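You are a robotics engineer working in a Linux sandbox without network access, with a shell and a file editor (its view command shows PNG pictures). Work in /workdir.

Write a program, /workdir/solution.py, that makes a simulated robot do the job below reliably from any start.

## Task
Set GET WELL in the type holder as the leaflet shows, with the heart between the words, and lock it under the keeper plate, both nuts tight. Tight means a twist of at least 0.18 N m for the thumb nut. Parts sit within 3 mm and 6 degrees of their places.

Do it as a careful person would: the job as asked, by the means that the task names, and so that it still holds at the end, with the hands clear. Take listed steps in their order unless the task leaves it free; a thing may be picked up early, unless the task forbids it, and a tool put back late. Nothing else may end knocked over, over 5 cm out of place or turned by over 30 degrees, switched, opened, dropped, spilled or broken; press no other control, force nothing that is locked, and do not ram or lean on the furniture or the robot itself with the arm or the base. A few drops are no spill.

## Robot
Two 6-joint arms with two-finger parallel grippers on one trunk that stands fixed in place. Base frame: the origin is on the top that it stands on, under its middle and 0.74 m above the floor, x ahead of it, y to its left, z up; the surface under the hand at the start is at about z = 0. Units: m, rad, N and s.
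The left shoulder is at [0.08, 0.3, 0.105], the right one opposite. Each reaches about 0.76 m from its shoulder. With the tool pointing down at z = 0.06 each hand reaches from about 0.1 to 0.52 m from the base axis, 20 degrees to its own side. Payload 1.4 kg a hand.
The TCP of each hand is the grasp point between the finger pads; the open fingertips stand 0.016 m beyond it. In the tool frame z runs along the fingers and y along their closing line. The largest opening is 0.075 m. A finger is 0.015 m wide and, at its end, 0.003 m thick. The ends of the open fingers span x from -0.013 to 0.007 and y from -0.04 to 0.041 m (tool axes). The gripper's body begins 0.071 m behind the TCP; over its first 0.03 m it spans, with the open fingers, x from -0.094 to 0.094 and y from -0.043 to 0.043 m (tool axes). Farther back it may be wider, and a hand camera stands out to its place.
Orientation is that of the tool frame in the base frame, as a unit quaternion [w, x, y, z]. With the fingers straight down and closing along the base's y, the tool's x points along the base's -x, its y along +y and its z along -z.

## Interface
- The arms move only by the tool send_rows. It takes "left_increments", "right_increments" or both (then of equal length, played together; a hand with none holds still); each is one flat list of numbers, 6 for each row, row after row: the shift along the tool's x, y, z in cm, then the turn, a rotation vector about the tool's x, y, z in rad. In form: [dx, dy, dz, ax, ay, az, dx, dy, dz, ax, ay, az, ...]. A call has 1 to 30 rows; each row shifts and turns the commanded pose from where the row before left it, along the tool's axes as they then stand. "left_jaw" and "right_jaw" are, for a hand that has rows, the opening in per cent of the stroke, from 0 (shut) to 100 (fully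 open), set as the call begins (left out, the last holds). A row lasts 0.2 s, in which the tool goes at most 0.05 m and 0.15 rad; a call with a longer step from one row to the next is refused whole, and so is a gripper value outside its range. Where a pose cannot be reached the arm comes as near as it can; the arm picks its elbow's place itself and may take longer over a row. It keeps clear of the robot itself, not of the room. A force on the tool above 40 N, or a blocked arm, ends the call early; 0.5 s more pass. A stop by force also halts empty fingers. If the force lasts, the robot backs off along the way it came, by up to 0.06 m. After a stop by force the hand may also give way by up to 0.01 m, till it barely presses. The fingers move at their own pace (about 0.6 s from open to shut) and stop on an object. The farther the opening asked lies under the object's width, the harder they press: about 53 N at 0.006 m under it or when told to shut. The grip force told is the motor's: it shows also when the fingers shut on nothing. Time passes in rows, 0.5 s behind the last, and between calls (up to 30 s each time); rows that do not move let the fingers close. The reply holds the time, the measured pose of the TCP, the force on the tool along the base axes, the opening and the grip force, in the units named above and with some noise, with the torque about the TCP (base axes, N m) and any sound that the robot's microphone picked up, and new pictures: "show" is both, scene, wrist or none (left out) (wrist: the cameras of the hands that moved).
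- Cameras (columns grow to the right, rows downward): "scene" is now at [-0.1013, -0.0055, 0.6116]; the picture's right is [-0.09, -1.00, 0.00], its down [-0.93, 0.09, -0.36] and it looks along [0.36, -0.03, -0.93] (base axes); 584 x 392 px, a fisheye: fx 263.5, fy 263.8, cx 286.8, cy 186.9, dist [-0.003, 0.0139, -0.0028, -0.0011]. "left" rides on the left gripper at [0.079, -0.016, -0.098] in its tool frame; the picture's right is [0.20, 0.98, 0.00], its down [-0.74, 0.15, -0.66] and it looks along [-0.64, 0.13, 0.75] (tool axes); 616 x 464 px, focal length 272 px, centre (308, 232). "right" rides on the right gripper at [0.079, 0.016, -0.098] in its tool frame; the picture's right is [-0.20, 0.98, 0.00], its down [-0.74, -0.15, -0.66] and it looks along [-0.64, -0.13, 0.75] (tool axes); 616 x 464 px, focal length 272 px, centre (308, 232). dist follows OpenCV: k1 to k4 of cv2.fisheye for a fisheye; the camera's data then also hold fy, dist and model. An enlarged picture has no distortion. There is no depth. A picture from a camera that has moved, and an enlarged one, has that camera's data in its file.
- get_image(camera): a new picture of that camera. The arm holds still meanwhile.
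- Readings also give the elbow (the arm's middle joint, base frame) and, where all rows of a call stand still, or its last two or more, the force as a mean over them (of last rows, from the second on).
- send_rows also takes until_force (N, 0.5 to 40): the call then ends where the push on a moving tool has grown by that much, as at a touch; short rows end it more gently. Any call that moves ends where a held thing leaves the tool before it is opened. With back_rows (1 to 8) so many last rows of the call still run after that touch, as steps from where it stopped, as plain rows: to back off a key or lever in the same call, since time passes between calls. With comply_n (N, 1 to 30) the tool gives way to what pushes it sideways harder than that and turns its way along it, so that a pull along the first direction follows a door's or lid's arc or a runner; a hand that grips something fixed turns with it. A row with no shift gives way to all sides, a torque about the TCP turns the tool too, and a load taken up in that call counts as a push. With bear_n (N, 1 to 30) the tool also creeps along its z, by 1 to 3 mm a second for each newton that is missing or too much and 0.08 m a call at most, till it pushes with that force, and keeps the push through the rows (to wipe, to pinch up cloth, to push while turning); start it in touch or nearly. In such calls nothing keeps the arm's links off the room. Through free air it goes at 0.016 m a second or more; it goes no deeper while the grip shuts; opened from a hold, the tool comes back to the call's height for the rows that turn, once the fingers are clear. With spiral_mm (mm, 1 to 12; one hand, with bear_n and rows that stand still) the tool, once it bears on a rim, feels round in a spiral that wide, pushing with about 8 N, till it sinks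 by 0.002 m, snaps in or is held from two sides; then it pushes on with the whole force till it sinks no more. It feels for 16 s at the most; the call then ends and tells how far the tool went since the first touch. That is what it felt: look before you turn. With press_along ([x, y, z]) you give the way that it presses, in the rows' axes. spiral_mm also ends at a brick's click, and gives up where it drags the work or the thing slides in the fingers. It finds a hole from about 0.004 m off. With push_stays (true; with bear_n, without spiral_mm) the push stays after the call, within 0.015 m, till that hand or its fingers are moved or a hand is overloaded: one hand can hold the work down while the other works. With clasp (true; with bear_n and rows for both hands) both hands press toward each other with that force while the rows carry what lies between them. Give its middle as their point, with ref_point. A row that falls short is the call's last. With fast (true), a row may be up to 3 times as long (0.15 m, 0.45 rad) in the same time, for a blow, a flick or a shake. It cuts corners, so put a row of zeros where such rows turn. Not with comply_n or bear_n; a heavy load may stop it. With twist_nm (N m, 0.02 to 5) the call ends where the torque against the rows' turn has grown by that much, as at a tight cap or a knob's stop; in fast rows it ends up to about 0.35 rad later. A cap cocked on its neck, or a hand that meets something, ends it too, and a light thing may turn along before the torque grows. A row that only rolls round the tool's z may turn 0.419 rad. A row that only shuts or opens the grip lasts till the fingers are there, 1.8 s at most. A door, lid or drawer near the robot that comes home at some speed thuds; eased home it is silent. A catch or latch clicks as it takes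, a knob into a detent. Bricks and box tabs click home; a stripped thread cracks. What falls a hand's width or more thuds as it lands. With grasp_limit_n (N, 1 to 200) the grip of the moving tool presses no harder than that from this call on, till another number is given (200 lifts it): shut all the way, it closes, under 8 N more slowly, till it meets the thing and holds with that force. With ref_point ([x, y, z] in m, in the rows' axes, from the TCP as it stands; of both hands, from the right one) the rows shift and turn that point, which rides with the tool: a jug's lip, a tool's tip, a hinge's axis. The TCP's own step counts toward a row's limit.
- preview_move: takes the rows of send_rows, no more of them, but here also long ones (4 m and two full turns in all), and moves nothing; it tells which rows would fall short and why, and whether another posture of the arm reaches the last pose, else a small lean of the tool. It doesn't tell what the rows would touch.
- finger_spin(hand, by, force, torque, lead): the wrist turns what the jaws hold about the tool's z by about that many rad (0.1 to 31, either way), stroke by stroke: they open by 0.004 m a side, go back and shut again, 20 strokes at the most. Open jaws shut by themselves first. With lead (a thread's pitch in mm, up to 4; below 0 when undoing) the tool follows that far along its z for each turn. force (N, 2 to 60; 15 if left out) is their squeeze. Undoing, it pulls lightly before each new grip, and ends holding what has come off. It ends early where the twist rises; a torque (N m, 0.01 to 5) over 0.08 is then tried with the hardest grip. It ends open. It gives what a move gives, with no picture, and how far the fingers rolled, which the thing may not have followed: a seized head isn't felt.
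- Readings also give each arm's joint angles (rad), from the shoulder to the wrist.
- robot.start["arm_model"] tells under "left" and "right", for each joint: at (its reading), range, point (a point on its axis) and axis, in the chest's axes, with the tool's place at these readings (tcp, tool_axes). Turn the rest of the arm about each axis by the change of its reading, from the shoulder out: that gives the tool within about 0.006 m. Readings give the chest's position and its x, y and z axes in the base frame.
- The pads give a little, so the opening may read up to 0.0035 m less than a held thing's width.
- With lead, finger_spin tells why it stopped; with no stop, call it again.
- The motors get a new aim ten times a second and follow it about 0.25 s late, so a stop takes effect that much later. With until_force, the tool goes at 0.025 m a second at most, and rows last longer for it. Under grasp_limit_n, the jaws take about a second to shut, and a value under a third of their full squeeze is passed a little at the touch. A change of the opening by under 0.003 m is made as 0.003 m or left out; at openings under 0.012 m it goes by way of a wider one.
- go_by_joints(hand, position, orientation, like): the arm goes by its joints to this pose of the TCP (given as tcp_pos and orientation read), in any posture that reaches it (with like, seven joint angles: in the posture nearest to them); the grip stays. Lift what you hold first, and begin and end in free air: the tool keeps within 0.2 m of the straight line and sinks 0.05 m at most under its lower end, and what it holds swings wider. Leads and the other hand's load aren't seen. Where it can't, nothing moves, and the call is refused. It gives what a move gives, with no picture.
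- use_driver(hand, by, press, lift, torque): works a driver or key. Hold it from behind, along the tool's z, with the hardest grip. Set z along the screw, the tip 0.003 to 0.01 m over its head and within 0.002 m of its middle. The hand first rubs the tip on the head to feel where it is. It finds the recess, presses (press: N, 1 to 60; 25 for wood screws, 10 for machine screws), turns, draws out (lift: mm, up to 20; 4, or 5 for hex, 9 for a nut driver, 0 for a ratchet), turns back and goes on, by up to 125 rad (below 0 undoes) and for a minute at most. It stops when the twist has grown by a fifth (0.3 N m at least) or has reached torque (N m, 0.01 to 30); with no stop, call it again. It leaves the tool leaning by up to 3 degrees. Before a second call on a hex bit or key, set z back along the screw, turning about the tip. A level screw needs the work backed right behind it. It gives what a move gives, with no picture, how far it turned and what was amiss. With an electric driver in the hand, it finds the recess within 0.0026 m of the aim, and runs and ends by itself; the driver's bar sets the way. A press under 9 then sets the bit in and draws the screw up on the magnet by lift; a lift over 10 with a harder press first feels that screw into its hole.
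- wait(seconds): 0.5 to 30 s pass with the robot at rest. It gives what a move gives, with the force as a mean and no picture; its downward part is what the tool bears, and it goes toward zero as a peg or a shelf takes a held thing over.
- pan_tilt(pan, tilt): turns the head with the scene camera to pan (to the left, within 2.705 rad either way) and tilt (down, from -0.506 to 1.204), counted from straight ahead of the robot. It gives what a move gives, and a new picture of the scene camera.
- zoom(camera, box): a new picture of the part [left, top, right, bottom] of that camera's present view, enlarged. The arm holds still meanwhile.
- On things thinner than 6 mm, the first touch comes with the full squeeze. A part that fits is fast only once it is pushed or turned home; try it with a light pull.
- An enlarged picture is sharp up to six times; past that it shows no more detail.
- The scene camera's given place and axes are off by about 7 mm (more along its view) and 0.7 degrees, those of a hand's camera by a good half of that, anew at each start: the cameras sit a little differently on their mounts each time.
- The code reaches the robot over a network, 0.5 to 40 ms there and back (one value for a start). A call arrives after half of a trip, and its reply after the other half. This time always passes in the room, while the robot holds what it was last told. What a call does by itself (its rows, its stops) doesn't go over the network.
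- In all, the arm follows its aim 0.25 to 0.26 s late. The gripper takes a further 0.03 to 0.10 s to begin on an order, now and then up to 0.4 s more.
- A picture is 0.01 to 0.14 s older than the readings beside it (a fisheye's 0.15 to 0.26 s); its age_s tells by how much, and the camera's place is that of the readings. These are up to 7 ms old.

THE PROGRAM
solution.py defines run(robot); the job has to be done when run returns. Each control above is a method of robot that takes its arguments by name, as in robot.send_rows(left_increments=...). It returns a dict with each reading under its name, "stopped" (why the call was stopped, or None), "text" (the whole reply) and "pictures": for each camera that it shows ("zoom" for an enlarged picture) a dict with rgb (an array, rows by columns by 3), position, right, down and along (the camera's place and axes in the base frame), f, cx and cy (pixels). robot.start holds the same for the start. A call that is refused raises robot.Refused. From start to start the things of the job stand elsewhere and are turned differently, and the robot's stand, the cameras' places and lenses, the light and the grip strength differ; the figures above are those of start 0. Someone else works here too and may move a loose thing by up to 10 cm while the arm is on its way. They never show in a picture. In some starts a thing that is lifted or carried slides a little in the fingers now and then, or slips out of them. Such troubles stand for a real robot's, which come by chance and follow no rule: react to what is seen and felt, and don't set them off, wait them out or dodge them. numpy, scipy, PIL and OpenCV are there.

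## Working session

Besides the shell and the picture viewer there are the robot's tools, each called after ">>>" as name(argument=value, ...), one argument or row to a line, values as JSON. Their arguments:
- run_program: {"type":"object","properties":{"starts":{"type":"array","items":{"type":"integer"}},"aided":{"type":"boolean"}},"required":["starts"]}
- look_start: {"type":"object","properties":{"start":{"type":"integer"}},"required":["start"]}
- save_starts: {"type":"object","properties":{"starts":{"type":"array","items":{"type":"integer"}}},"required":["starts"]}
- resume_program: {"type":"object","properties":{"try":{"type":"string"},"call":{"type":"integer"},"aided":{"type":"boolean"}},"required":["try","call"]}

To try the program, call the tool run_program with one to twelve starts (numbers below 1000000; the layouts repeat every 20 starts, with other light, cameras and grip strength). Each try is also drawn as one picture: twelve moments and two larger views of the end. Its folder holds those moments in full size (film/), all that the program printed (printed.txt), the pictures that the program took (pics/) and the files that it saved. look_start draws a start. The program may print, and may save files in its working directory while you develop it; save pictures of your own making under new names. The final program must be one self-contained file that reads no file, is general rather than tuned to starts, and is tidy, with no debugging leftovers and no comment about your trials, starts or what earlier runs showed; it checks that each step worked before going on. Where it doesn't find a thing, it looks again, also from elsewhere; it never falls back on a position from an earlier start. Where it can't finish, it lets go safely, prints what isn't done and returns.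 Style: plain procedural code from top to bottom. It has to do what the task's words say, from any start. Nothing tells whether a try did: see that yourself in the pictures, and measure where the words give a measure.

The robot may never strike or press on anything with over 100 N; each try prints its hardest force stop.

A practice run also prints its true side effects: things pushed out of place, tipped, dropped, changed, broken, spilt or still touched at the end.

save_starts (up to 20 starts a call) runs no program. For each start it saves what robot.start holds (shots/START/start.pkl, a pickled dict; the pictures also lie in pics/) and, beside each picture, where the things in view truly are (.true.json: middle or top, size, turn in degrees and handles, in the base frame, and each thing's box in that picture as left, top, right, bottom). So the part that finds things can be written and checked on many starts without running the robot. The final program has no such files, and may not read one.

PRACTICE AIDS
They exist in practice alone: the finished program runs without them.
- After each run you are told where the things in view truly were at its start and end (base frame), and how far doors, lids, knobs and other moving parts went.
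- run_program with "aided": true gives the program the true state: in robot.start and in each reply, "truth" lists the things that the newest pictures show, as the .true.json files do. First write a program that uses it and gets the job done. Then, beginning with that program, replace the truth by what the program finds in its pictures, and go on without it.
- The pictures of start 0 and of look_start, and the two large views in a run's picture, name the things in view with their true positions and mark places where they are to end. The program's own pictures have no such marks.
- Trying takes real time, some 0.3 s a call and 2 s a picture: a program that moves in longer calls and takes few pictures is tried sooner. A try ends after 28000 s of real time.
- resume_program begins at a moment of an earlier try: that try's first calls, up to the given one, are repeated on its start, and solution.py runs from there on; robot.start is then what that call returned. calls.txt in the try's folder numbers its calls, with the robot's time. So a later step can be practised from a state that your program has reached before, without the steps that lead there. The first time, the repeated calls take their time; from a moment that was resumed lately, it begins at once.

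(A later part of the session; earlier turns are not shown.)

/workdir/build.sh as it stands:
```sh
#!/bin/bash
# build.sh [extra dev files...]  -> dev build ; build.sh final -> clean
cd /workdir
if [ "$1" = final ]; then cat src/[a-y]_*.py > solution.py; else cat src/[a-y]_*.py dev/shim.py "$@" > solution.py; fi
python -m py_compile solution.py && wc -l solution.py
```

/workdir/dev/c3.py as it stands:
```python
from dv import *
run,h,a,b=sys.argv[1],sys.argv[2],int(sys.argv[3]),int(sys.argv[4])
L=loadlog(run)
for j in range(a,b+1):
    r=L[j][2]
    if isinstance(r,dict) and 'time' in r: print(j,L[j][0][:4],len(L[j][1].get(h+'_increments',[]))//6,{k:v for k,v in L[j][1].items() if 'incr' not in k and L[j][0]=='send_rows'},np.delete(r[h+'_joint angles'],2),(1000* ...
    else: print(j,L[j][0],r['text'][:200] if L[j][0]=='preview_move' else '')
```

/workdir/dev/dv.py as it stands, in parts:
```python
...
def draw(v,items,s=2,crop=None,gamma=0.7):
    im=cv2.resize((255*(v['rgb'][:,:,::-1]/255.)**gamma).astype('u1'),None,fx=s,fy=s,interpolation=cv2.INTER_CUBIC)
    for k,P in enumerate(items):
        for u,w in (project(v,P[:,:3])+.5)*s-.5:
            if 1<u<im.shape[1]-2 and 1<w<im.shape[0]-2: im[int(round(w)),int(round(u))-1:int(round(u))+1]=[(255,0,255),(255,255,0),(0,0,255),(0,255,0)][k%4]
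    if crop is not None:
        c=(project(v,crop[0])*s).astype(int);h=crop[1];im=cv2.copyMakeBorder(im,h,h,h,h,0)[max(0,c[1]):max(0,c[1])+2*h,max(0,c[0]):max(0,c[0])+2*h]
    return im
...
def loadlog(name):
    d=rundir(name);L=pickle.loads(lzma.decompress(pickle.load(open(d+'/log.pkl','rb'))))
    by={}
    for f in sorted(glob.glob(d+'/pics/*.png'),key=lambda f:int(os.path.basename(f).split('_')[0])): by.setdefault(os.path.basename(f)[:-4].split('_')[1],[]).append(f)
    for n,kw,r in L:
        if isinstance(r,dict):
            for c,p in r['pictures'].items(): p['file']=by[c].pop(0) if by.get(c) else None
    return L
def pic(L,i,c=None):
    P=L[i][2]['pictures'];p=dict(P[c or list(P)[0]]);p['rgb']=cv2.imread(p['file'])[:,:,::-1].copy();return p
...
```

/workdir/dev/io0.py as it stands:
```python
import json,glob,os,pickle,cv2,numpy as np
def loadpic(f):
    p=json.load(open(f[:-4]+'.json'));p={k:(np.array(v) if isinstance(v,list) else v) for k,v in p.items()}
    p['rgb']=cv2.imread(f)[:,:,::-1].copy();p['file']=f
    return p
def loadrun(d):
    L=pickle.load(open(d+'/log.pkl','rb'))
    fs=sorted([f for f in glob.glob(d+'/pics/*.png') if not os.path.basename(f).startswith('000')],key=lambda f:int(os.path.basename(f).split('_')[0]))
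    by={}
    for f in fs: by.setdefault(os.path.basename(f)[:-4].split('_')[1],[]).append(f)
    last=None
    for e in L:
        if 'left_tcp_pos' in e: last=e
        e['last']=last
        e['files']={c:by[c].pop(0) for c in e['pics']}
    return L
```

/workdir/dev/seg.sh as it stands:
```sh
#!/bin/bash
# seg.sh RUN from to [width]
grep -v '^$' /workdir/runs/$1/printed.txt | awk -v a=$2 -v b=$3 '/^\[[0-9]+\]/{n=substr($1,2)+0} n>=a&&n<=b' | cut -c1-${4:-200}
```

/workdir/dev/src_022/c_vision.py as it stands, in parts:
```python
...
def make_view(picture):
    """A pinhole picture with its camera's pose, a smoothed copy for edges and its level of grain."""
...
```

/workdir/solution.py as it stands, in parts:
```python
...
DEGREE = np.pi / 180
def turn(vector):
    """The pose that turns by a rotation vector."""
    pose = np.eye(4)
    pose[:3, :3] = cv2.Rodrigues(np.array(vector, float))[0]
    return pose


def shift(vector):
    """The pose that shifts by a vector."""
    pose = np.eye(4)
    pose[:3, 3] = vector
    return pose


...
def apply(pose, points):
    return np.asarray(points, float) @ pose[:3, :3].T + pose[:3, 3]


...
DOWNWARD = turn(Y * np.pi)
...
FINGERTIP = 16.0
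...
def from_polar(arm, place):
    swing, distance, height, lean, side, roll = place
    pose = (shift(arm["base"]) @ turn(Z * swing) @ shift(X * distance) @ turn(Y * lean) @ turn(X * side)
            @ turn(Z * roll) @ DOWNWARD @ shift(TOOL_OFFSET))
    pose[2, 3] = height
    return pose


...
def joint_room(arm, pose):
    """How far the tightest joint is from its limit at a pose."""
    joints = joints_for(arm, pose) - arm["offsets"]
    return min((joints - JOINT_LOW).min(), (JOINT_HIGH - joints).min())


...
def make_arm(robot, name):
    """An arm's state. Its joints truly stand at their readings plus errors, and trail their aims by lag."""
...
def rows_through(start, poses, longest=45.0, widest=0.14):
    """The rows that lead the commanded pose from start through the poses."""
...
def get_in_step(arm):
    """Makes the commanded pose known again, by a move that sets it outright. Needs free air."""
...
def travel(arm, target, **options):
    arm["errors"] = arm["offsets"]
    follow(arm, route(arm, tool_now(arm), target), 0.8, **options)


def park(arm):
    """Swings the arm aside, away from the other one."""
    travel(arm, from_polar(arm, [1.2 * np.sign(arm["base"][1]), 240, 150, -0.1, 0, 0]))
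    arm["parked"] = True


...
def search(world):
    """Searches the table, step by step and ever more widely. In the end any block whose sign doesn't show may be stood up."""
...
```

View /workdir/runs/022_start53/film.png

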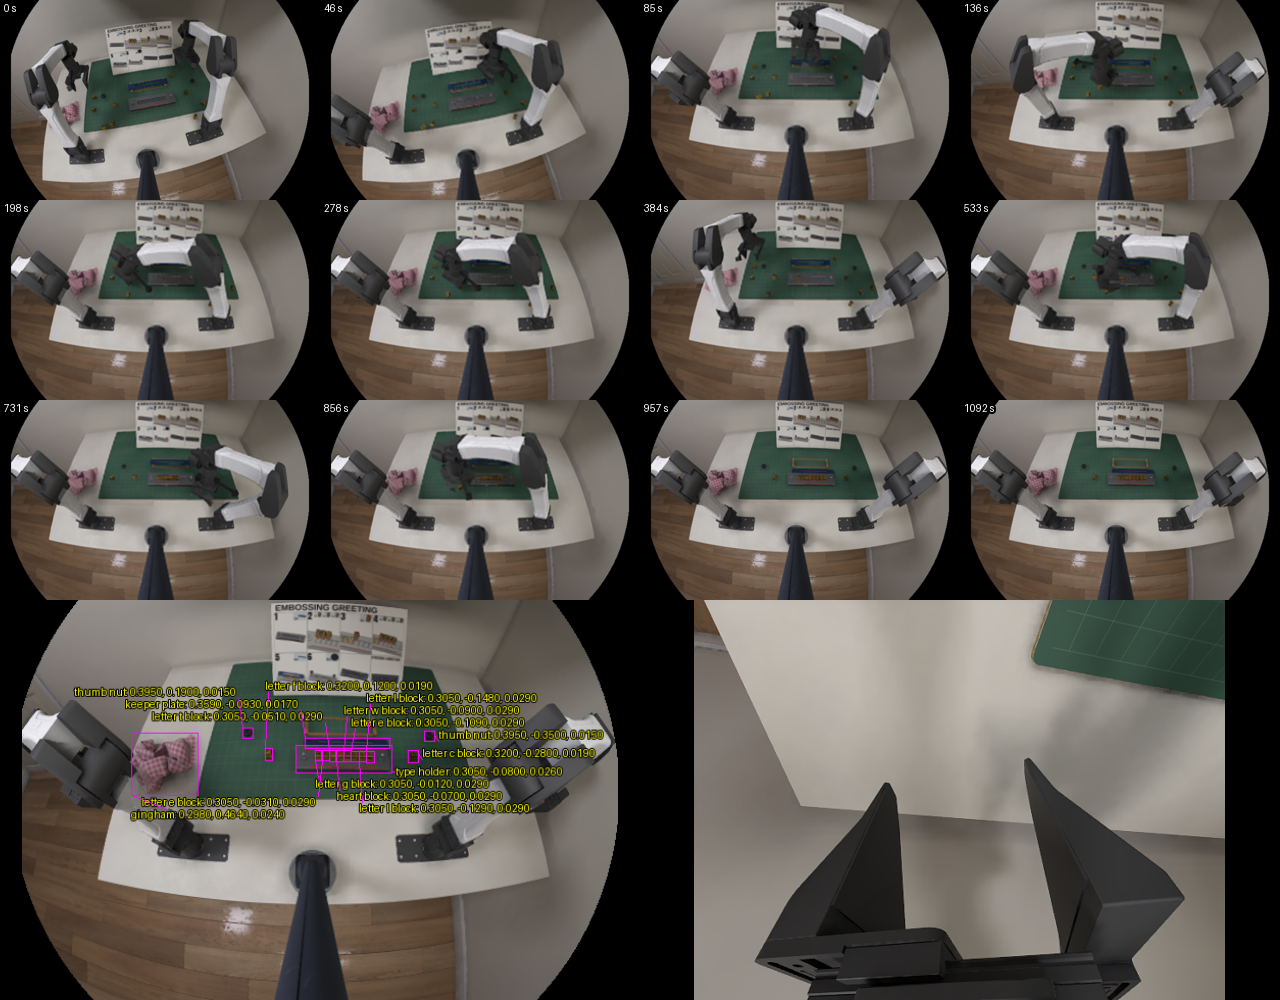

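```bash
cd /workdir/dev; python - <<'E'
from dv import *
L=loadlog('022_start53');ims=[]
for i in (747,761,781):
    while not (isinstance(L[i][2],dict) and L[i][2]['pictures']): i-=1
    print(i,L[i][0]);ims.append(draw(make_view(pic(L,i)),[],1))
L=loadlog('022_start57')
for i in (330,331,355):
    while not (isinstance(L[i][2],dict) and L[i][2]['pictures']): i-=1
    print(i,L[i][0]);ims.append(draw(make_view(pic(L,i)),[],1))
ims=[cv2.resize(im,(616,464)) for im in ims]
cv2.imwrite('/tmp/a.png',np.vstack([np.hstack(ims[:3]),np.hstack(ims[3:])]))
for i in range(289,300):
    print(i,L[i][0],L[i][2]['text'][:420] if L[i][0]=='preview_move' else '')
E
python c3.py 022_start53 right 759 765 | cut -c1-260
```

```text
747 get_image
761 get_image
781 get_image
330 get_image
331 zoom
355 zoom
289 zoom 
290 send_rows 
291 send_rows 
292 preview_move left hand would fall short: row 15, 16, 17, 18, 19 (row 15: the arm would meet the other arm; short by 0.004 m and 0.0 rad; no clear posture reaches the last pose from here; it does with the tool turned by [-0.332, 0.367, -0.192] rad about the base axes)
293 preview_move right hand would fall short: row 13 (row 13: the arm would meet the robot's body; short by 0.017 m and 0.0 rad; another posture of the arm reaches the last pose)
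294 preview_move left hand would fall short: row 15, 16, 17, 18 (row 15: the arm would meet the other arm; short by 0.055 m and 0.0 rad; no clear posture reaches the last pose from here; it does with the tool turned by [-0.332, 0.349, -0.227] rad about the base axes)
295 preview_move left hand would fall short: row 15, 16, 17, 18, 19 (row 15: the arm would meet the other arm; short by 0.004 m and 0.0 rad; no clear posture reaches the last pose from here; it does with the tool turned by [-0.332, 0.367, -0.192] rad about the base axes)
296 preview_move right hand would fall short: row 22, 23 (row 22: the arm would meet the robot's body; short by 0.025 m and 0.0 rad; no clear posture reaches the last pose from here; it does with the tool turned by [-0.14, 0.192, 0.087] rad about the base axes)
297 preview_move right hand would fall short: row 13, 14 (row 13: the arm would meet the robot's body; short by 0.023 m and 0.0 rad; no clear posture reaches the last pose from here; it does with the tool turned by [-0.14, 0.192, 0.105] rad about the base axes)
298 preview_move left hand would fall short: row 15, 16, 17, 18 (row 15: the arm would meet the other arm; short by 0.057 m and 0.0 rad; no clear posture reaches the last pose from here; it does with the tool turned by [-0.332, 0.349, -0.227] rad about the base axes)
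299 preview_move left hand would fall short: row 15, 16, 17, 18, 19 (row 15: the arm would meet the other arm; short by 0.004 m and 0.0 rad; no clear posture reaches the last pose from here; it does with the tool turned by [-0.314, 0.367, -0.192] rad about the base axes)
759 send 4 {'grasp_limit_n': 200, 'right_jaw': 0.0} [ 0.44   0.588  1.428  1.075  1.3   -1.169] [ 427.5 -121.1   27.4] 0.0391 56.6 [1.4, 0.8, 0.2] [0.0, -0.02, -0.03]  
760 send 5 {} [ 0.438  0.567  1.312  1.218  1.299 -1.171] [ 426.4 -122.4   64.6] 0.0391 57.1 [-0.5, -1.1, -1.8] [-0.02, 0.0, 0.04]  
761 get_image 
762 send 11 {} [ 0.592  0.143  1.766  1.147  1.316 -1.025] [ 311.5 -124.4   96.5] 0.0 39.1 [1.8, 0.8, 0.9] [0.02, 0.07, 0.04] stopped in row 7 (right hand): the held thing left the tool; the comma 
763 send 4 {'right_jaw': 13.333333333333334} [ 0.59   0.143  1.765  1.147  1.314 -1.023] [ 312.2 -124.2   96.5] 0.0101 0.0 [-0.1, 0.6, 0.6] [0.01, -0.08, -0.03]  
764 go_b 0 {} [ 0.59   0.143  1.765  1.147  1.314 -1.023] [ 312.3 -124.3   96.5] 0.0101 0.0 [0.4, -0.1, -0.6] [0.0, -0.02, 0.01]  
765 send 17 {} [-0.367 -0.023  1.714  1.353  1.428 -0.497] [ 294.5 -387.1  154.8] 0.0101 0.0 [0.4, -0.2, 0.5] [0.0, -0.03, 0.02]  
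```

View /tmp/a.png

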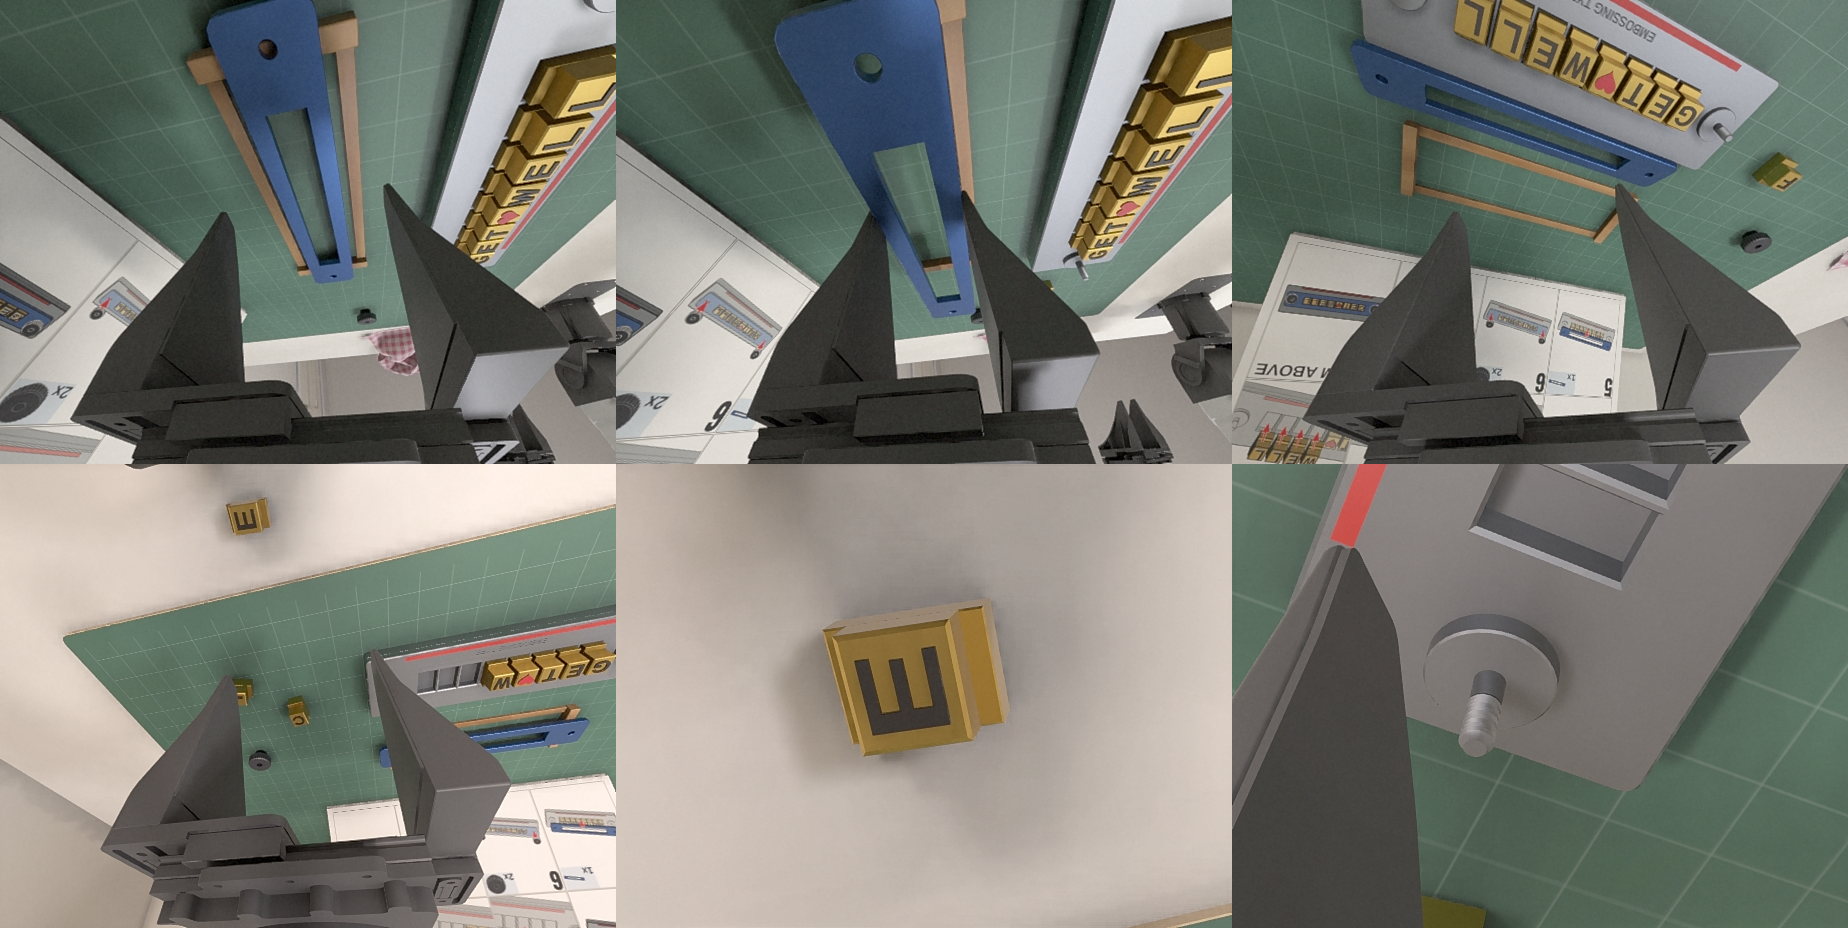

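```bash
cd /workdir/dev; ./seg.sh 022_start59 56 100 260; echo; ./seg.sh 022_start49 0 1200 150 | grep -E 'grip|spot|Trying|calib|freed' | cut -c1-125; echo; grep -h 'found.*plate' ../runs/02[012]_*/printed.txt | grep -v start53 | awk '{print $(NF-3)}' | sort -n | head -30 | tr '\n' ' '
```

```text
[57]   about G 0.94/2.22 [288 172  18]!
[57]  found True block:G (288.1 172.4 6.0 yaw -169.8 tilt 0.2) s 0.82 m 2.22 0.94
[58] grip block:G (288.1 172.4 6.0 yaw -169.8 tilt 0.2) left w 18 relay lean 0 play 7.0 calls 1
[61]   about G 0.93/2.23 [288 173  18]!
[61]  found True block:G (288.1 172.5 6.0 yaw -169.8 tilt 0.2) s 0.83 m 2.23 0.93
[71]  picked 10 gap 17.1 held off [-0.4  0.   0.1] [-0.  -0.2  0.1] True b0.83 b0.88 b0.90
[72]  spot (263.0 67.0 5.0 yaw -149.9 tilt 0.2)
[79]  laid 8
[82] grip block:G (263.0 67.0 5.0 yaw -150.0 tilt 0.2) right w 18 set lean 12 play 7.0 calls 3
[86]  found False block:G (263.0 67.0 5.0 yaw -150.0 tilt 0.2) s 0.89 m 2.00 0.93
[92]   about G 0.90/2.23 [283  72  18]!T | F 0.93/2.03 [335  71  18]! | nut 0.00/1.69 [411 143  17]!
[96]   about G 0.92/2.26 [284  72  18]!T
[96]  found True block:G (283.7 71.6 6.2 yaw -149.4 tilt 0.2) s 0.87 m 2.26 0.92
[96]  studied block:G 4
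[97] grip block:G (283.7 71.6 6.2 yaw -149.4 tilt 0.2) right w 18 set lean 12 play 7.0 calls 1
[100]   about G 0.91/2.26 [284  72  18]!T
[100]  found True block:G (283.5 71.8 6.3 yaw -149.5 tilt 0.2) s 0.86 m 2.26 0.91

[18] calibrated left [ 0.   -2.35  6.07 22.39 -1.62 -0.02] [ 77.94 -16.58 -95.19] grid (22.1 -36.7 0.0 yaw -0.3 tilt 0.0) 7
[37] calibrated right [  0.    -2.36  11.46  46.72  -7.71 -11.22] [ 81.12  19.61 -99.06] grid (16.4 13.5 0.0 yaw -0.2 tilt 0.
[56] grip block:G (471.2 189.5 5.5 yaw 10.1 tilt 1.0) left w 18 relay lean 13 play 7.0 calls 3
[77]  spot (215.0 -29.0 5.0 yaw -0.2 tilt 0.1)
[87] grip block:G (214.9 -29.0 5.1 yaw -0.1 tilt 0.3) right w 18 set lean 0 play 7.0 calls 3
[132] grip block:E (237.3 -340.7 5.9 yaw -53.2 tilt 0.3) right w 18 set lean 0 play 7.0 calls 1
[168] grip block:T (230.8 311.7 1.7 yaw -27.3 tilt 0.2) left w 16 relay lean 0 play 7.0 calls 3
[180]  spot (215.0 -60.9 5.1 yaw 119.9 tilt 0.4)
Trying the T in pocket 3 again, as the left arm stopped: stopped in row 20 (left hand): the held thing left the tool; the com
[185] freed (215.9 -62.6 52.1 yaw 120.3 tilt 0.2)
[194] grip block:T (211.0 -57.2 6.1 yaw 120.9 tilt 0.1) right w 18 set lean 0 play 7.0 calls 1
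[231] grip block:heart (180.7 -297.7 6.0 yaw -71.1 tilt 0.3) right w 18 set lean 0 play 7.0 calls 1
[307] grip block:W (486.7 -102.1 5.8 yaw 80.9 tilt 0.6) right w 16 relay lean 25 play 7.0 calls 1
[321]  spot (374.9 -205.0 5.1 yaw 90.4 tilt 0.5)
[330] grip block:W (375.0 -205.0 5.0 yaw 90.2 tilt 0.2) right w 18 set lean 0 play 7.0 calls 1
[364] grip block:E (183.4 243.3 6.6 yaw -34.9 tilt 0.2) left w 16 relay lean 0 play 7.0 calls 3
[381]  spot (215.1 -61.0 5.1 yaw 120.2 tilt 0.5)
[393] grip block:E (215.0 -61.0 5.0 yaw 120.1 tilt 0.1) right w 18 set lean 0 play 7.0 calls 3
[439] grip block:L (385.6 290.2 4.6 yaw -36.5 tilt 0.4) left w 18 relay lean 0 play 7.0 calls 3
[454]  spot (215.0 -61.1 5.1 yaw 30.2 tilt 0.5)
Trying the L in pocket 7 again, as the left arm stopped: stopped in row 18 (left hand): the held thing left the tool; the com
[457] freed (212.5 -61.0 52.4 yaw 29.7 tilt 0.4)
[467] grip block:L (204.8 -60.9 6.3 yaw 28.0 tilt 0.0) right w 18 set lean 0 play 7.0 calls 1
[496] grip block:L (272.2 -394.5 6.1 yaw 167.8 tilt 0.1) right w 18 relay lean 0 play 7.0 calls 1
Trying the L in pocket 8 again, as the right arm stopped: stopped in row 5 (right hand): the held thing left the tool; the co
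[516] freed (273.7 -394.7 47.2 yaw 168.4 tilt 0.3)
[521] grip block:None (286.5 -400.0 13.1 yaw -22.1 tilt 88.6) right w 26 relay lean 17 play 7.0 calls 1
[537]  spot (336.3 -364.9 9.7 yaw -0.2 tilt 33.7)
[560] grip block:None (341.9 -365.6 14.8 yaw -64.6 tilt 89.9) right w 26 relay lean 0 play 7.0 calls 1
[578]  spot (294.9 -345.0 14.1 yaw -104.9 tilt 90.4)
[586] grip block:None (295.0 -345.0 14.3 yaw -122.7 tilt 90.8) right w 26 relay lean 25 play 7.0 calls 1
[599]  spot (305.1 -336.5 9.9 yaw 29.2 tilt 34.8)
[620] grip block:None (309.5 -336.0 15.0 yaw -80.6 tilt 90.1) right w 26 relay lean 18 play 7.0 calls 1
[636]  spot (305.4 -336.3 9.5 yaw 30.2 tilt 32.7)
[657] grip block:None (310.0 -334.0 14.9 yaw -66.8 tilt 90.0) right w 26 relay lean 18 play 7.0 calls 1
[670]  spot (305.6 -336.2 9.4 yaw 29.8 tilt 31.5)
[691] grip block:None (309.5 -333.8 15.0 yaw -76.8 tilt 90.1) right w 26 relay lean 18 play 7.0 calls 1
[706]  spot (305.6 -336.1 9.4 yaw 30.4 tilt 31.6)
[727] grip block:None (309.9 -333.0 14.9 yaw -68.2 tilt 90.0) right w 26 relay lean 18 play 7.0 calls 1
[745]  spot (305.3 -336.4 9.8 yaw 29.7 tilt 33.8)
[766] grip block:None (309.0 -334.7 15.0 yaw -71.2 tilt 90.1) right w 26 relay lean 18 play 7.0 calls 1
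[781]  spot (305.2 -336.3 9.6 yaw 30.0 tilt 33.6)
[804] grip block:None (310.1 -333.4 15.0 yaw -80.4 tilt 90.1) right w 26 relay lean 18 play 7.0 calls 1
[819]  spot (305.5 -336.1 9.4 yaw 29.4 tilt 31.6)
[841] grip block:None (310.2 -332.6 15.0 yaw -79.5 tilt 90.1) right w 26 relay lean 18 play 7.0 calls 1
[856]  spot (305.4 -336.2 9.5 yaw 30.1 tilt 32.6)
[877] grip block:None (310.2 -334.0 15.0 yaw -67.8 tilt 90.0) right w 26 relay lean 18 play 7.0 calls 1
[893]  spot (305.5 -336.2 9.4 yaw 29.9 tilt 32.1)
[914] grip block:None (311.1 -335.5 14.8 yaw -49.0 tilt 90.0) right w 26 relay lean 18 play 7.0 calls 1
[937]  spot (305.5 -336.3 9.5 yaw 29.7 tilt 32.0)
[958] grip block:None (310.3 -334.8 14.9 yaw -60.7 tilt 90.0) right w 26 relay lean 18 play 7.0 calls 1
[972]  spot (305.6 -336.2 9.3 yaw 30.2 tilt 31.3)
[994] grip block:None (310.0 -333.8 14.9 yaw -74.1 tilt 90.1) right w 26 relay lean 18 play 7.0 calls 1
[1010]  spot (305.4 -336.2 9.5 yaw 29.9 tilt 32.5)
[1031] grip block:None (310.3 -336.2 14.8 yaw -70.0 tilt 90.0) right w 26 relay lean 18 play 7.0 calls 1
[1044]  spot (305.6 -336.2 9.4 yaw 30.2 tilt 31.8)
Trying the L in pocket 8 again, as the right arm stopped: stopped in row 6 (right hand): the held thing left the tool; the co
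[1047] freed (312.1 -337.8 81.4 yaw 37.6 tilt 72.0)
[1052] grip block:None (272.6 -310.9 22.1 yaw -66.3 tilt 107.5) right w 16 relay lean 24 play 7.0 calls 1
[1056] grip block:L (272.7 -311.0 21.9 yaw -66.3 tilt 108.2) right w 16 relay lean 24 play 7.0 calls 1
[1072]  spot (207.5 -120.7 14.8 yaw 60.1 tilt 46.4)
[1084] grip block:L (215.0 -125.0 5.1 yaw 59.7 tilt 0.2) right w 18 set lean 0 play 7.0 calls 1
[1143] grip plate:None (396.2 -37.3 15.0 yaw -90.0 tilt 0.5) right w 40 set lean 1 play 7.0 calls 1
[1172] grip nut:None (378.9 -316.3 5.8 yaw -120.0 tilt 0.2) right w 28 set lean 0 play 7.0 calls 1

0.55 0.59 0.59 0.62 0.62 0.62 0.62 0.62 0.84 0.89 0.89 0.90 0.90 0.90 0.91 0.92 0.92 0.93 0.93 0.93 0.93 0.94 0.94 0.94 0.94 0.94 0.94 0.94 0.94 0.94 
```

```bash
cd /workdir/dev; ./seg.sh 022_start49 620 700 200; python - <<'E'
from dv import *
L=loadlog('022_start49');ims=[]
for i in range(620,660):
    if isinstance(L[i][2],dict) and L[i][2]['pictures']:
        im=cv2.resize(draw(make_view(pic(L,i)),[],1),(400,301),interpolation=cv2.INTER_AREA);cv2.putText(im,str(i),(5,22),0,0.8,(0,0,255),2);ims.append(im)
while len(ims)%4: ims.append(0*ims[0])
cv2.imwrite('/tmp/a.png',np.vstack([np.hstack(ims[k:k+4]) for k in range(0,len(ims),4)]))
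E
python c3.py 022_start49 right 636 646 | cut -c1-200
```

```text
[620] grip block:None (309.5 -336.0 15.0 yaw -80.6 tilt 90.1) right w 26 relay lean 18 play 7.0 calls 1
[623]   about block/t89 0.00/1.66 [ 320 -331   15]!T
[623]  found True block:None (309.3 -336.5 14.8 yaw -31.3 tilt 89.4) s 0.72 m 1.66 0.00
[635]  picked 12 gap 24.8 held off [-0.9  0.2  0.4] [0.1 1.3 0.3] True b0.64 b0.61 b0.77
[636]  spot (305.4 -336.3 9.5 yaw 30.2 tilt 32.7)
[643]  laid 8
[647]   about block/t88 0.00/1.76 [ 321 -328   13]!T
[647]  found True block:None (310.4 -334.4 13.1 yaw 6.8 tilt 88.8) s 0.77 m 1.76 0.00
[651]   about block/t89 0.00/1.71 [ 321 -328   12]!T
[651]  found True block:None (310.5 -333.8 12.3 yaw 60.1 tilt 89.4) s 0.72 m 1.71 0.00
[656]   about block/t90 0.00/1.76 [ 320 -328   15]!T
[656]  found True block:None (310.0 -334.0 14.9 yaw -66.8 tilt 90.0) s 0.77 m 1.76 0.00
[656]  studied block:None 13
[657] grip block:None (310.0 -334.0 14.9 yaw -66.8 tilt 90.0) right w 26 relay lean 18 play 7.0 calls 1
[660]   about block/t90 0.00/1.63 [ 320 -328   15]!T
[660]  found True block:None (309.6 -334.5 15.3 yaw -121.2 tilt 90.7) s 0.70 m 1.63 0.00
[669]  picked 9 gap 24.8 held off [-1.1  0.1  1.8] [-0.3  2.5  0.2] True b0.66 b0.68 b0.73
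[670]  spot (305.6 -336.2 9.4 yaw 29.8 tilt 31.5)
[677]  laid 8
[681]   about block/t89 0.00/1.77 [ 320 -328   13]!T
[681]  found True block:None (310.1 -334.2 12.6 yaw 10.3 tilt 89.2) s 0.77 m 1.77 0.00
[685]   about block/t89 0.00/1.69 [ 320 -328   13]!T
[685]  found True block:None (310.0 -333.6 12.3 yaw 58.0 tilt 89.1) s 0.71 m 1.69 0.00
[690]   about block/t90 0.00/1.77 [ 320 -328   15]!T
[690]  found True block:None (309.5 -333.8 15.0 yaw -76.8 tilt 90.1) s 0.77 m 1.77 0.00
[690]  studied block:None 13
[691] grip block:None (309.5 -333.8 15.0 yaw -76.8 tilt 90.1) right w 26 relay lean 18 play 7.0 calls 1
[694]   about block/t90 0.00/1.63 [ 320 -328   15]!T
[694]  found True block:None (309.3 -334.3 15.0 yaw -84.2 tilt 90.3) s 0.69 m 1.63 0.00
636 preview_move every row is in reach
637 send 20 {} [-0.367 -0.398  2.403  0.628  1.077 -0.778] [ 313.7 -342.    78.6] 0.0248 60.7 [0.3, 0.0, -0.5] [0.01, 0.03, -0.04]  
638 get_image 
639 zoom 
640 send 5 {} [-0.37  -0.344  2.534  0.442  1.068 -0.78 ] [ 314.4 -341.6   39.8] 0.0248 59.8 [-0.4, 0.9, 0.2] [0.0, 0.04, -0.01]  
641 send 5 {} [-0.374 -0.337  2.553  0.414  1.063 -0.792] [ 314.5 -342.4   34.9] 0.0248 60.2 [0.6, 0.9, 1.3] [0.03, 0.05, -0.03]  
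642 send 4 {'right_jaw': 48.0} [-0.377 -0.333  2.553  0.407  1.056 -0.794] [ 315.7 -342.7   35.2] 0.0359 0.1 [0.8, 0.6, 0.6] [0.01, 0.02, 0.01]  
643 send 5 {} [-0.496 -0.464  2.471  0.67   1.002 -0.923] [ 290.8 -356.6   71.8] 0.0359 0.1 [-0.6, 0.7, -1.2] [-0.03, -0.05, -0.02]  
644 preview_move every row is in reach
645 send 21 {'right_jaw': 100.0} [-0.134  0.089  1.728  1.265  1.564 -0.014] [ 323.5 -334.8  124.1] 0.0747 0.0 [-1.4, -0.8, 0.1] [0.0, -0.01, 0.03]  
646 get_image 
```

View /tmp/a.png

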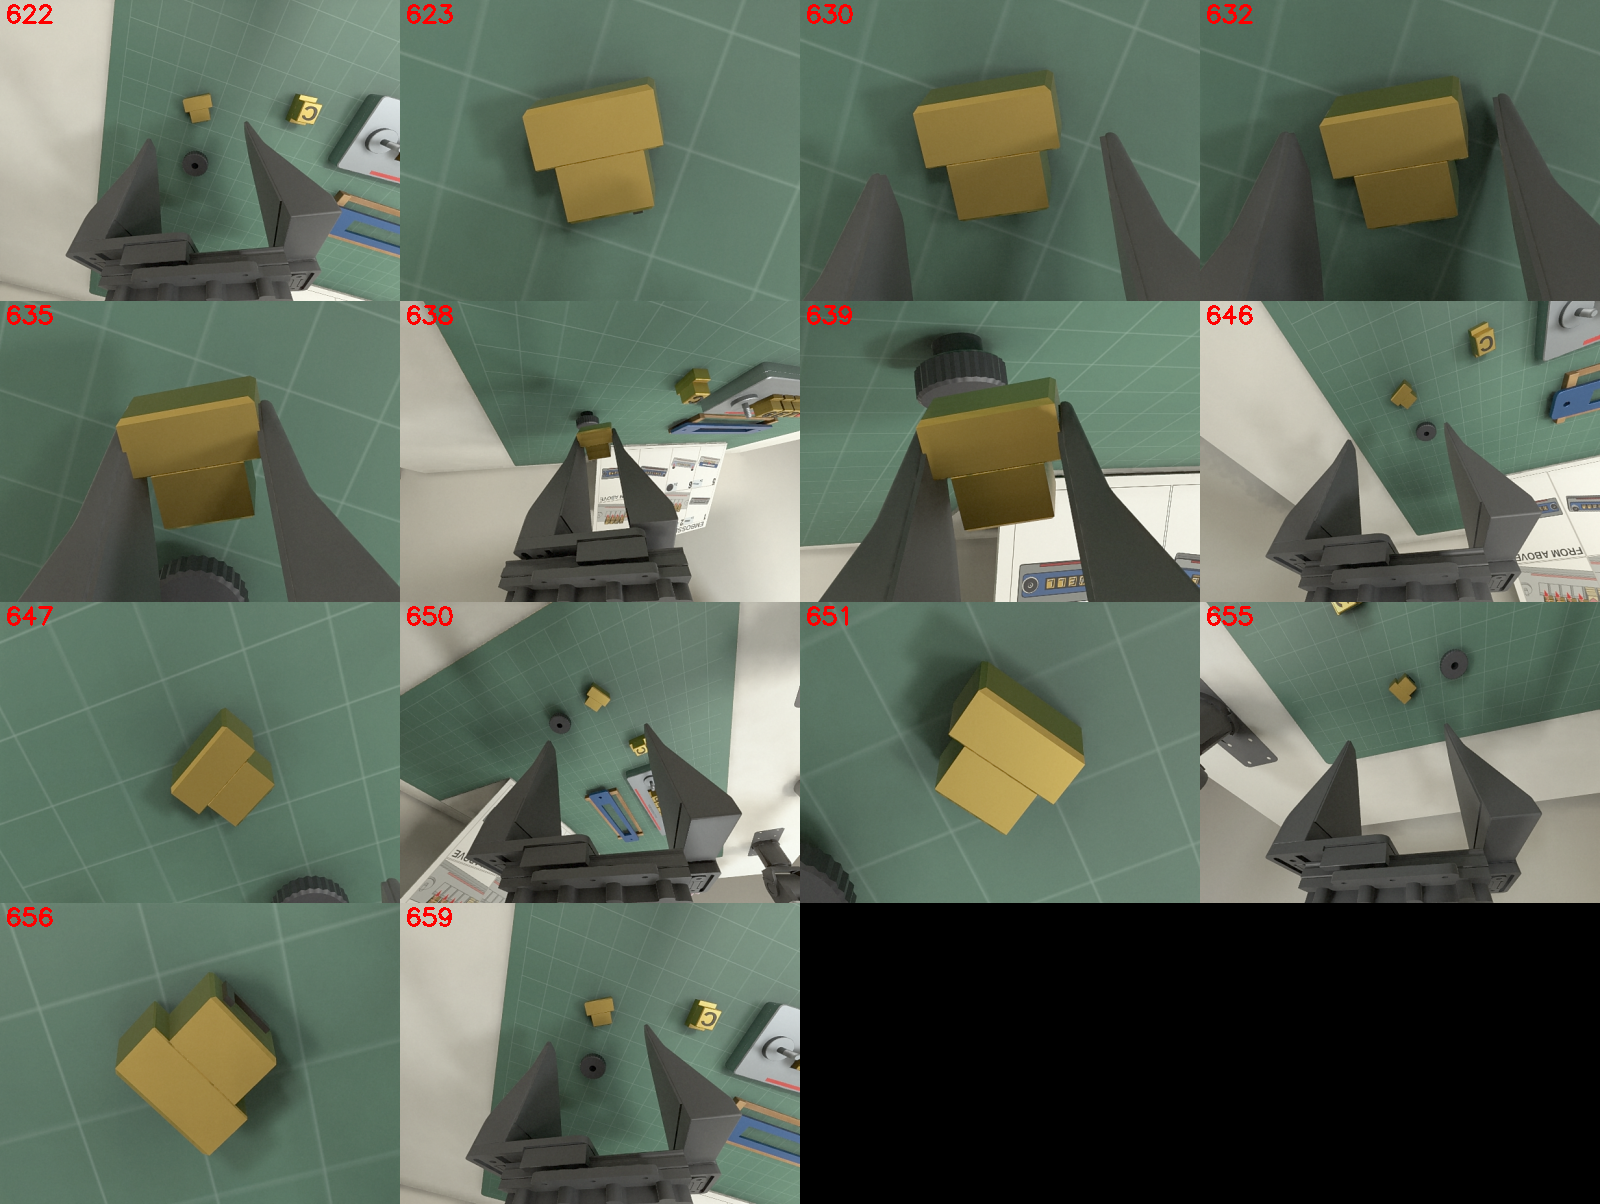

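```bash
cd /workdir/dev; cat > x7.py <<'E'
import re
def pv(arm,poses):
    rows=rows_through(arm['command'],poses,np.inf,np.inf)
    t=arm['robot'].preview_move(**{arm['name']+'_increments':rows.ravel().tolist()})['text']
    m=re.search(r'fall short: row ([\d, ]+)',t);bad=[int(x) for x in m.group(1).replace(',',' ').split()] if m else []
    why='' if not m else 'b' if 'body' in t else 'a' if 'other arm' in t else 'j' if 'joint' in t else '?'
    return bad,why,t
def experiment(robot):
    arms={n:make_arm(robot,n) for n in ('left','right')};R,Lf=arms['right'],arms['left'];out=[]
    for a in arms.values(): get_in_step(a)
    park(Lf);travel(R,from_polar(R,[-0.25,220,100,0,0,0]),gap=32)
    for r in (70,83,96):
        p=R['base']+apply(turn(Z*-0.25),[r,0,0])
        for psi in range(-105,106,15):
            s=''
            for lam in range(-45,46,9):
                tool=shift(p+Z*15.3)@turn(Z*(-0.25+psi*DEGREE))@turn(Y*lam*DEGREE)@DOWNWARD@shift(-Z*FINGERTIP)
                if joint_room(R,tool)<-0.1: s+='   .   ';continue
                out_=shift(apply(turn(Z*-0.25),[60,0,0]))@tool@shift(-Z*45)
                bad,why,t=pv(R,[out_,tool@shift(-Z*45),tool@shift(-Z*25),tool@shift(-Z*12),tool])
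                s+=' '+''.join('x' if k in bad else 'o' for k in range(1,6))+(why or ' ');out.append(('R',r,psi,lam,bad,why,t))
            print(r,'%4d'%psi,s)
    for swing,dist,h in ((-1.2,240,150),(-1.9,400,120)):
        travel(R,from_polar(R,[swing,dist,h,-0.1,0,0]))
        travel(Lf,from_polar(Lf,[-1.2,400,100,-0.4,0,0]),gap=32)
        p=R['base']+apply(turn(Z*-0.25),[83,0,0])
        for psi in range(-90,91,30):
            s=''
            for lam in range(-63,64,9):
                tool=shift(p+Z*15.3)@turn(Z*(-1.45+psi*DEGREE))@turn(Y*lam*DEGREE)@DOWNWARD@shift(-Z*FINGERTIP)
                if joint_room(Lf,tool)<-0.1: s+='   .  ';continue
                bad,why,t=pv(Lf,[tool@shift(-Z*45),tool@shift(-Z*25),tool@shift(-Z*12),tool])
                s+=' '+''.join('x' if k in bad else 'o' for k in range(1,5))+(why or ' ');out.append(('L',swing,psi,lam,bad,why,t))
            print('L',swing,'%4d'%psi,s)
    _pk.dump(out,open('pv.pkl','wb'))
E
cd ..; cp solution.py dev/solution_022.py; ./build.sh dev/x7.py
```

```text
2121 solution.py
```

>>> run_program(
  starts=[57],
)

```text
start 57: the program ran to its end; ended at 35 s after 445 calls; force stops 0; side effects: none; picture: runs/023_start57/film.png
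truly, at the start (base frame, m): type holder middle [0.305, -0.13, 0.026], turned -90.0 degrees; letter g block middle [0.248, 0.057, 0.019], turned 63.0 degrees; letter t block middle [0.124, 0.147, 0.013], turned -57.0 degrees; letter w block middle [0.451, -0.345, 0.019], turned -148.0 degrees; letter e block middle [0.45, 0.09, 0.019], turned -61.0 degrees; letter l block middle [0.278, -0.382, 0.019], turned -15.0 degrees; letter l block middle [0.125, 0.084, 0.013], turned 105.0 degrees; keeper plate middle [0.425, -0.13, 0.018], turned -90.0 degrees; thumb nut middle [0.377, 0.135, 0.015], turned 167.0 degrees; thumb nut middle [0.395, -0.4, 0.015], turned -90.0 degrees; letter c block middle [0.32, -0.33, 0.019], turned -83.0 degrees; gingham middle [0.298, 0.414, 0.024], its own corners [[0.328, 0.511, 0.003], [0.226, 0.451, 0.001], [0.268, 0.474, 0.027], [0.417, 0.331, 0.001]], 22% lying open; plate rest middle [0.425, -0.13, 0.011], turned -90.0 degrees; project board middle [0.475, -0.13, 0.003], turned -90.0 degrees; letter f block middle [0.32, 0.07, 0.019], turned -90.0 degrees; leaflet middle [0.656, -0.13, 0.139], turned -90.0 degrees
truly, at the end (base frame, m): type holder middle [0.305, -0.13, 0.026], turned -90.0 degrees; letter g block middle [0.248, 0.057, 0.019], turned 63.0 degrees; letter e block middle [0.141, -0.321, 0.013], turned 174.0 degrees; letter t block middle [0.124, 0.147, 0.013], turned -57.0 degrees; heart block middle [0.212, -0.386, 0.019], turned -19.0 degrees; letter w block middle [0.451, -0.345, 0.019], turned -148.0 degrees; letter e block middle [0.45, 0.09, 0.019], turned -61.0 degrees; letter l block middle [0.278, -0.382, 0.019], turned -15.0 degrees; letter l block middle [0.125, 0.084, 0.013], turned 105.0 degrees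; thumb nut middle [0.377, 0.135, 0.015], turned 167.0 degrees; thumb nut middle [0.395, -0.4, 0.015], turned -90.0 degrees; letter f block middle [0.32, 0.07, 0.019], turned -90.0 degrees; letter c block middle [0.32, -0.33, 0.019], turned -83.0 degrees; project board middle [0.475, -0.13, 0.003], turned -90.0 degrees; leaflet middle [0.656, -0.13, 0.139], turned -90.0 degrees
```

```bash
cd /workdir; grep -v '^$' runs/023_start57/printed.txt | head -70
```

```text
70 -105    .      .      .    oxxxxj oxxxxb oxxxxb oxxxxb oxxxxb oxxxxb oxxxxb oxxxxb
70  -90    .      .      .    oxxxxb oxxxxb oxxxxb oxxxxb oxxxxb oxxxxb oxxxxb oxxxxb
70  -75    .      .    oxxxxb oxxxxb oxxxxb oxxxxb oxxxxb oxxxxb oxxxxb ooxxxb ooxxxb
70  -60    .      .    oxxxxb oxxxxb oxxxxb oxxxxb oxxxxb oxxxxb ooooo  ooooo  ooooo 
70  -45    .    xxxxxb oxxxxb oxxxxb oxxxxb oxxxxb oxxxxb ooooo  ooooo  ooooo  ooooo 
70  -30    .      .    oxxxxb oxxxxb oxxxxb oxxxxb ooxxxb ooooxb ooooo  ooooo  ooooo 
70  -15    .      .    xxxxxb oxxxxb oxxxxb oxxxxb ooxxxb ooxxxb oooxxb ooooo  xooooj
70    0    .      .    xxxxxb xxxxxb xxxxxb oxxxxb oxxxxb oxxxxb ooxxxb ooooxb xooooj
70   15    .      .    xxxxxb xxxxxb xxxxxb xxxxxb oxxxxb oxxxxb ooxxxb oooxxb xooooj
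70   30    .      .    xxxxxb xxxxxb xxxxxb oxxxxb oxxxxb oxxxxb ooxxxb oooxxb ooooxb
70   45    .    xxxxxb xxxxxb oxxxxb oxxxxb oxxxxb oxxxxb oxxxxb oxxxxb ooxxxb ooooxb
70   60    .      .    oxxxxb oxxxxb oxxxxb oxxxxb oxxxxb oxxxxb oxxxxb ooxxxb oooxxb
70   75    .      .    oxxxxb oxxxxb oxxxxb oxxxxb oxxxxb oxxxxb ooxxxb ooxxxb ooxxxb
70   90    .      .      .    oxxxxb oxxxxb oxxxxb oxxxxb oxxxxb oxxxxb oxxxxb oxxxxb
70  105    .      .      .    oxxxxj oxxxxb oxxxxb oxxxxb oxxxxb oxxxxb oxxxxb oxxxxb
83 -105    .      .      .    oxxxxj oxxxxb oxxxxb oxxxxb oxxxxb oxxxxb oxxxxb oxxxxb
83  -90    .      .      .    oxxxxb oxxxxb oxxxxb oxxxxb oxxxxb oxxxxb ooxxxb oxxxxb
83  -75    .      .    oxxxxb oxxxxb oxxxxb oxxxxb oxxxxb ooxxxb ooooxb ooooo  ooooxb
83  -60    .    oxxxxb oxxxxb oxxxxb oxxxxb oxxxxb oxxxxb ooooo  ooooo  ooooo  ooooo 
83  -45    .    oxxxxb oxxxxb oxxxxb oxxxxb oxxxxb oooxxb ooooo  ooooo  ooooo  ooooo 
83  -30    .    xxxxxb oxxxxb oxxxxb oxxxxb ooxxxb ooooo  ooooo  ooooo  ooooo  xooooj
83  -15    .    xxxxxb xxxxxb oxxxxb oxxxxb ooxxxb ooxxxb oooxxb ooooxb ooooo  xooooj
83    0    .      .    xxxxxb xxxxxb xxxxxb oxxxxb oxxxxb ooxxxb oooxxb ooooo  xooooj
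83   15    .    xxxxxb xxxxxb xxxxxb xxxxxb oxxxxb oxxxxb oxxxxb oooxxb ooooo  xooooj
83   30    .    xxxxxb xxxxxb xxxxxb xxxxxb oxxxxb oxxxxb ooxxxb oooxxb ooooxb xooooj
83   45    .    xxxxxb oxxxxb oxxxxb oxxxxb oxxxxb oxxxxb ooxxxb ooxxxb ooooxb ooooo 
83   60    .    oxxxxb oxxxxb oxxxxb oxxxxb oxxxxb oxxxxb ooxxxb ooxxxb oooxxb ooooxb
83   75    .      .    oxxxxb oxxxxb oxxxxb oxxxxb oxxxxb ooxxxb oooxxb oooxxb oooxxb
83   90    .      .      .    oxxxxb oxxxxb oxxxxb oxxxxb oxxxxb ooxxxb oooxxb oooxxb
83  105    .      .      .    oxxxxj oxxxxb oxxxxb oxxxxb oxxxxb oxxxxb oxxxxb ooxxxb
96 -105    .      .      .    oxxxxj oxxxxb oxxxxb oxxxxb oxxxxb oxxxxb oxxxxb oxxxxb
96  -90    .      .    oxxxxj oxxxxb oxxxxb oxxxxb ooxxxb ooxxxb oooxxb ooooxb oooxxb
96  -75    .      .    oxxxxb oxxxxb oxxxxb oxxxxb ooxxxb ooooo  ooooo  ooooo  ooooo 
96  -60    .    oxxxxb oxxxxb oxxxxb oxxxxb oxxxxb ooooo  ooooo  ooooo  ooooo  ooooo 
96  -45    .    oxxxxb oxxxxb oxxxxb oxxxxb ooxxxb ooooo  ooooo  ooooo  ooooo  ooooo 
96  -30  xxxxxb oxxxxb oxxxxb oxxxxb oxxxxb ooooo  ooooo  ooooo  ooooo  ooooo  xooooj
96  -15    .    xxxxxb xxxxxb oxxxxb oxxxxb ooxxxb oooxxb ooooxb ooooo  ooooo  xxoooj
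96    0    .    xxxxxb xxxxxb xxxxxb xxxxxb oxxxxb oxxxxb oooxxb ooooxb ooooo  xxoooj
96   15    .    xxxxxb xxxxxb xxxxxb xxxxxb oxxxxb oxxxxb ooxxxb ooooxb ooooo  xxoooj
96   30  xxxxxb xxxxxb xxxxxb xxxxxb oxxxxb oxxxxb oxxxxb ooxxxb ooooxb ooooo  xooooj
96   45    .    oxxxxb oxxxxb oxxxxb oxxxxb ooxxxb ooxxxb ooxxxb ooooxb ooooo  ooooo 
96   60    .    oxxxxb oxxxxb oxxxxb oxxxxb ooxxxb ooooo  ooooxb ooooxb ooooo  ooooo 
96   75    .      .    oxxxxb oxxxxb oxxxxb oxxxxb ooxxxb ooooo  ooooo  ooooo  ooooo 
96   90    .      .    oxxxxj oxxxxb oxxxxb ooxxxb ooxxxb ooxxxb ooooxb ooooo  ooooo 
96  105    .      .      .    oxxxxj oxxxxb oxxxxb oxxxxb oxxxxb oxxxxb ooxxxb ooooo 
L -1.2  -90    .     .     .     .     .     .     .     .     .     .     .     .     .     .     .  
L -1.2  -60    .     .     .     .     .     .     .     .     .     .     .     .     .     .     .  
L -1.2  -30  oooxa ooxxa oxxxa   .     .     .     .     .     .     .     .     .     .     .     .  
L -1.2    0  xxxxb xxxxa xxxxa xxxxa   .     .     .     .     .     .     .     .     .     .     .  
L -1.2   30  xxxxb xxxxa xxxxa   .     .     .     .     .     .     .     .     .     .     .     .  
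L -1.2   60    .     .     .     .     .     .     .     .     .     .     .     .     .     .     .  
L -1.2   90    .     .     .     .     .     .     .     .     .     .     .     .     .     .     .  
L -1.9  -90    .     .     .     .     .     .     .     .     .     .     .     .     .     .     .  
L -1.9  -60    .     .     .     .     .     .     .     .     .     .     .     .     .     .     .  
L -1.9  -30  oooo  oooo  oooxa   .     .     .     .     .     .     .     .     .     .     .     .  
L -1.9    0  xxxxb oxxxa oxxxa oxxxa   .     .     .     .     .     .     .     .     .     .     .  
L -1.9   30  xxxxb xxxxb xxxxb   .     .     .     .     .     .     .     .     .     .     .     .  
L -1.9   60    .     .     .     .     .     .     .     .     .     .     .     .     .     .     .  
L -1.9   90    .     .     .     .     .     .     .     .     .     .     .     .     .     .     .  
calls 446 cpu 1
```

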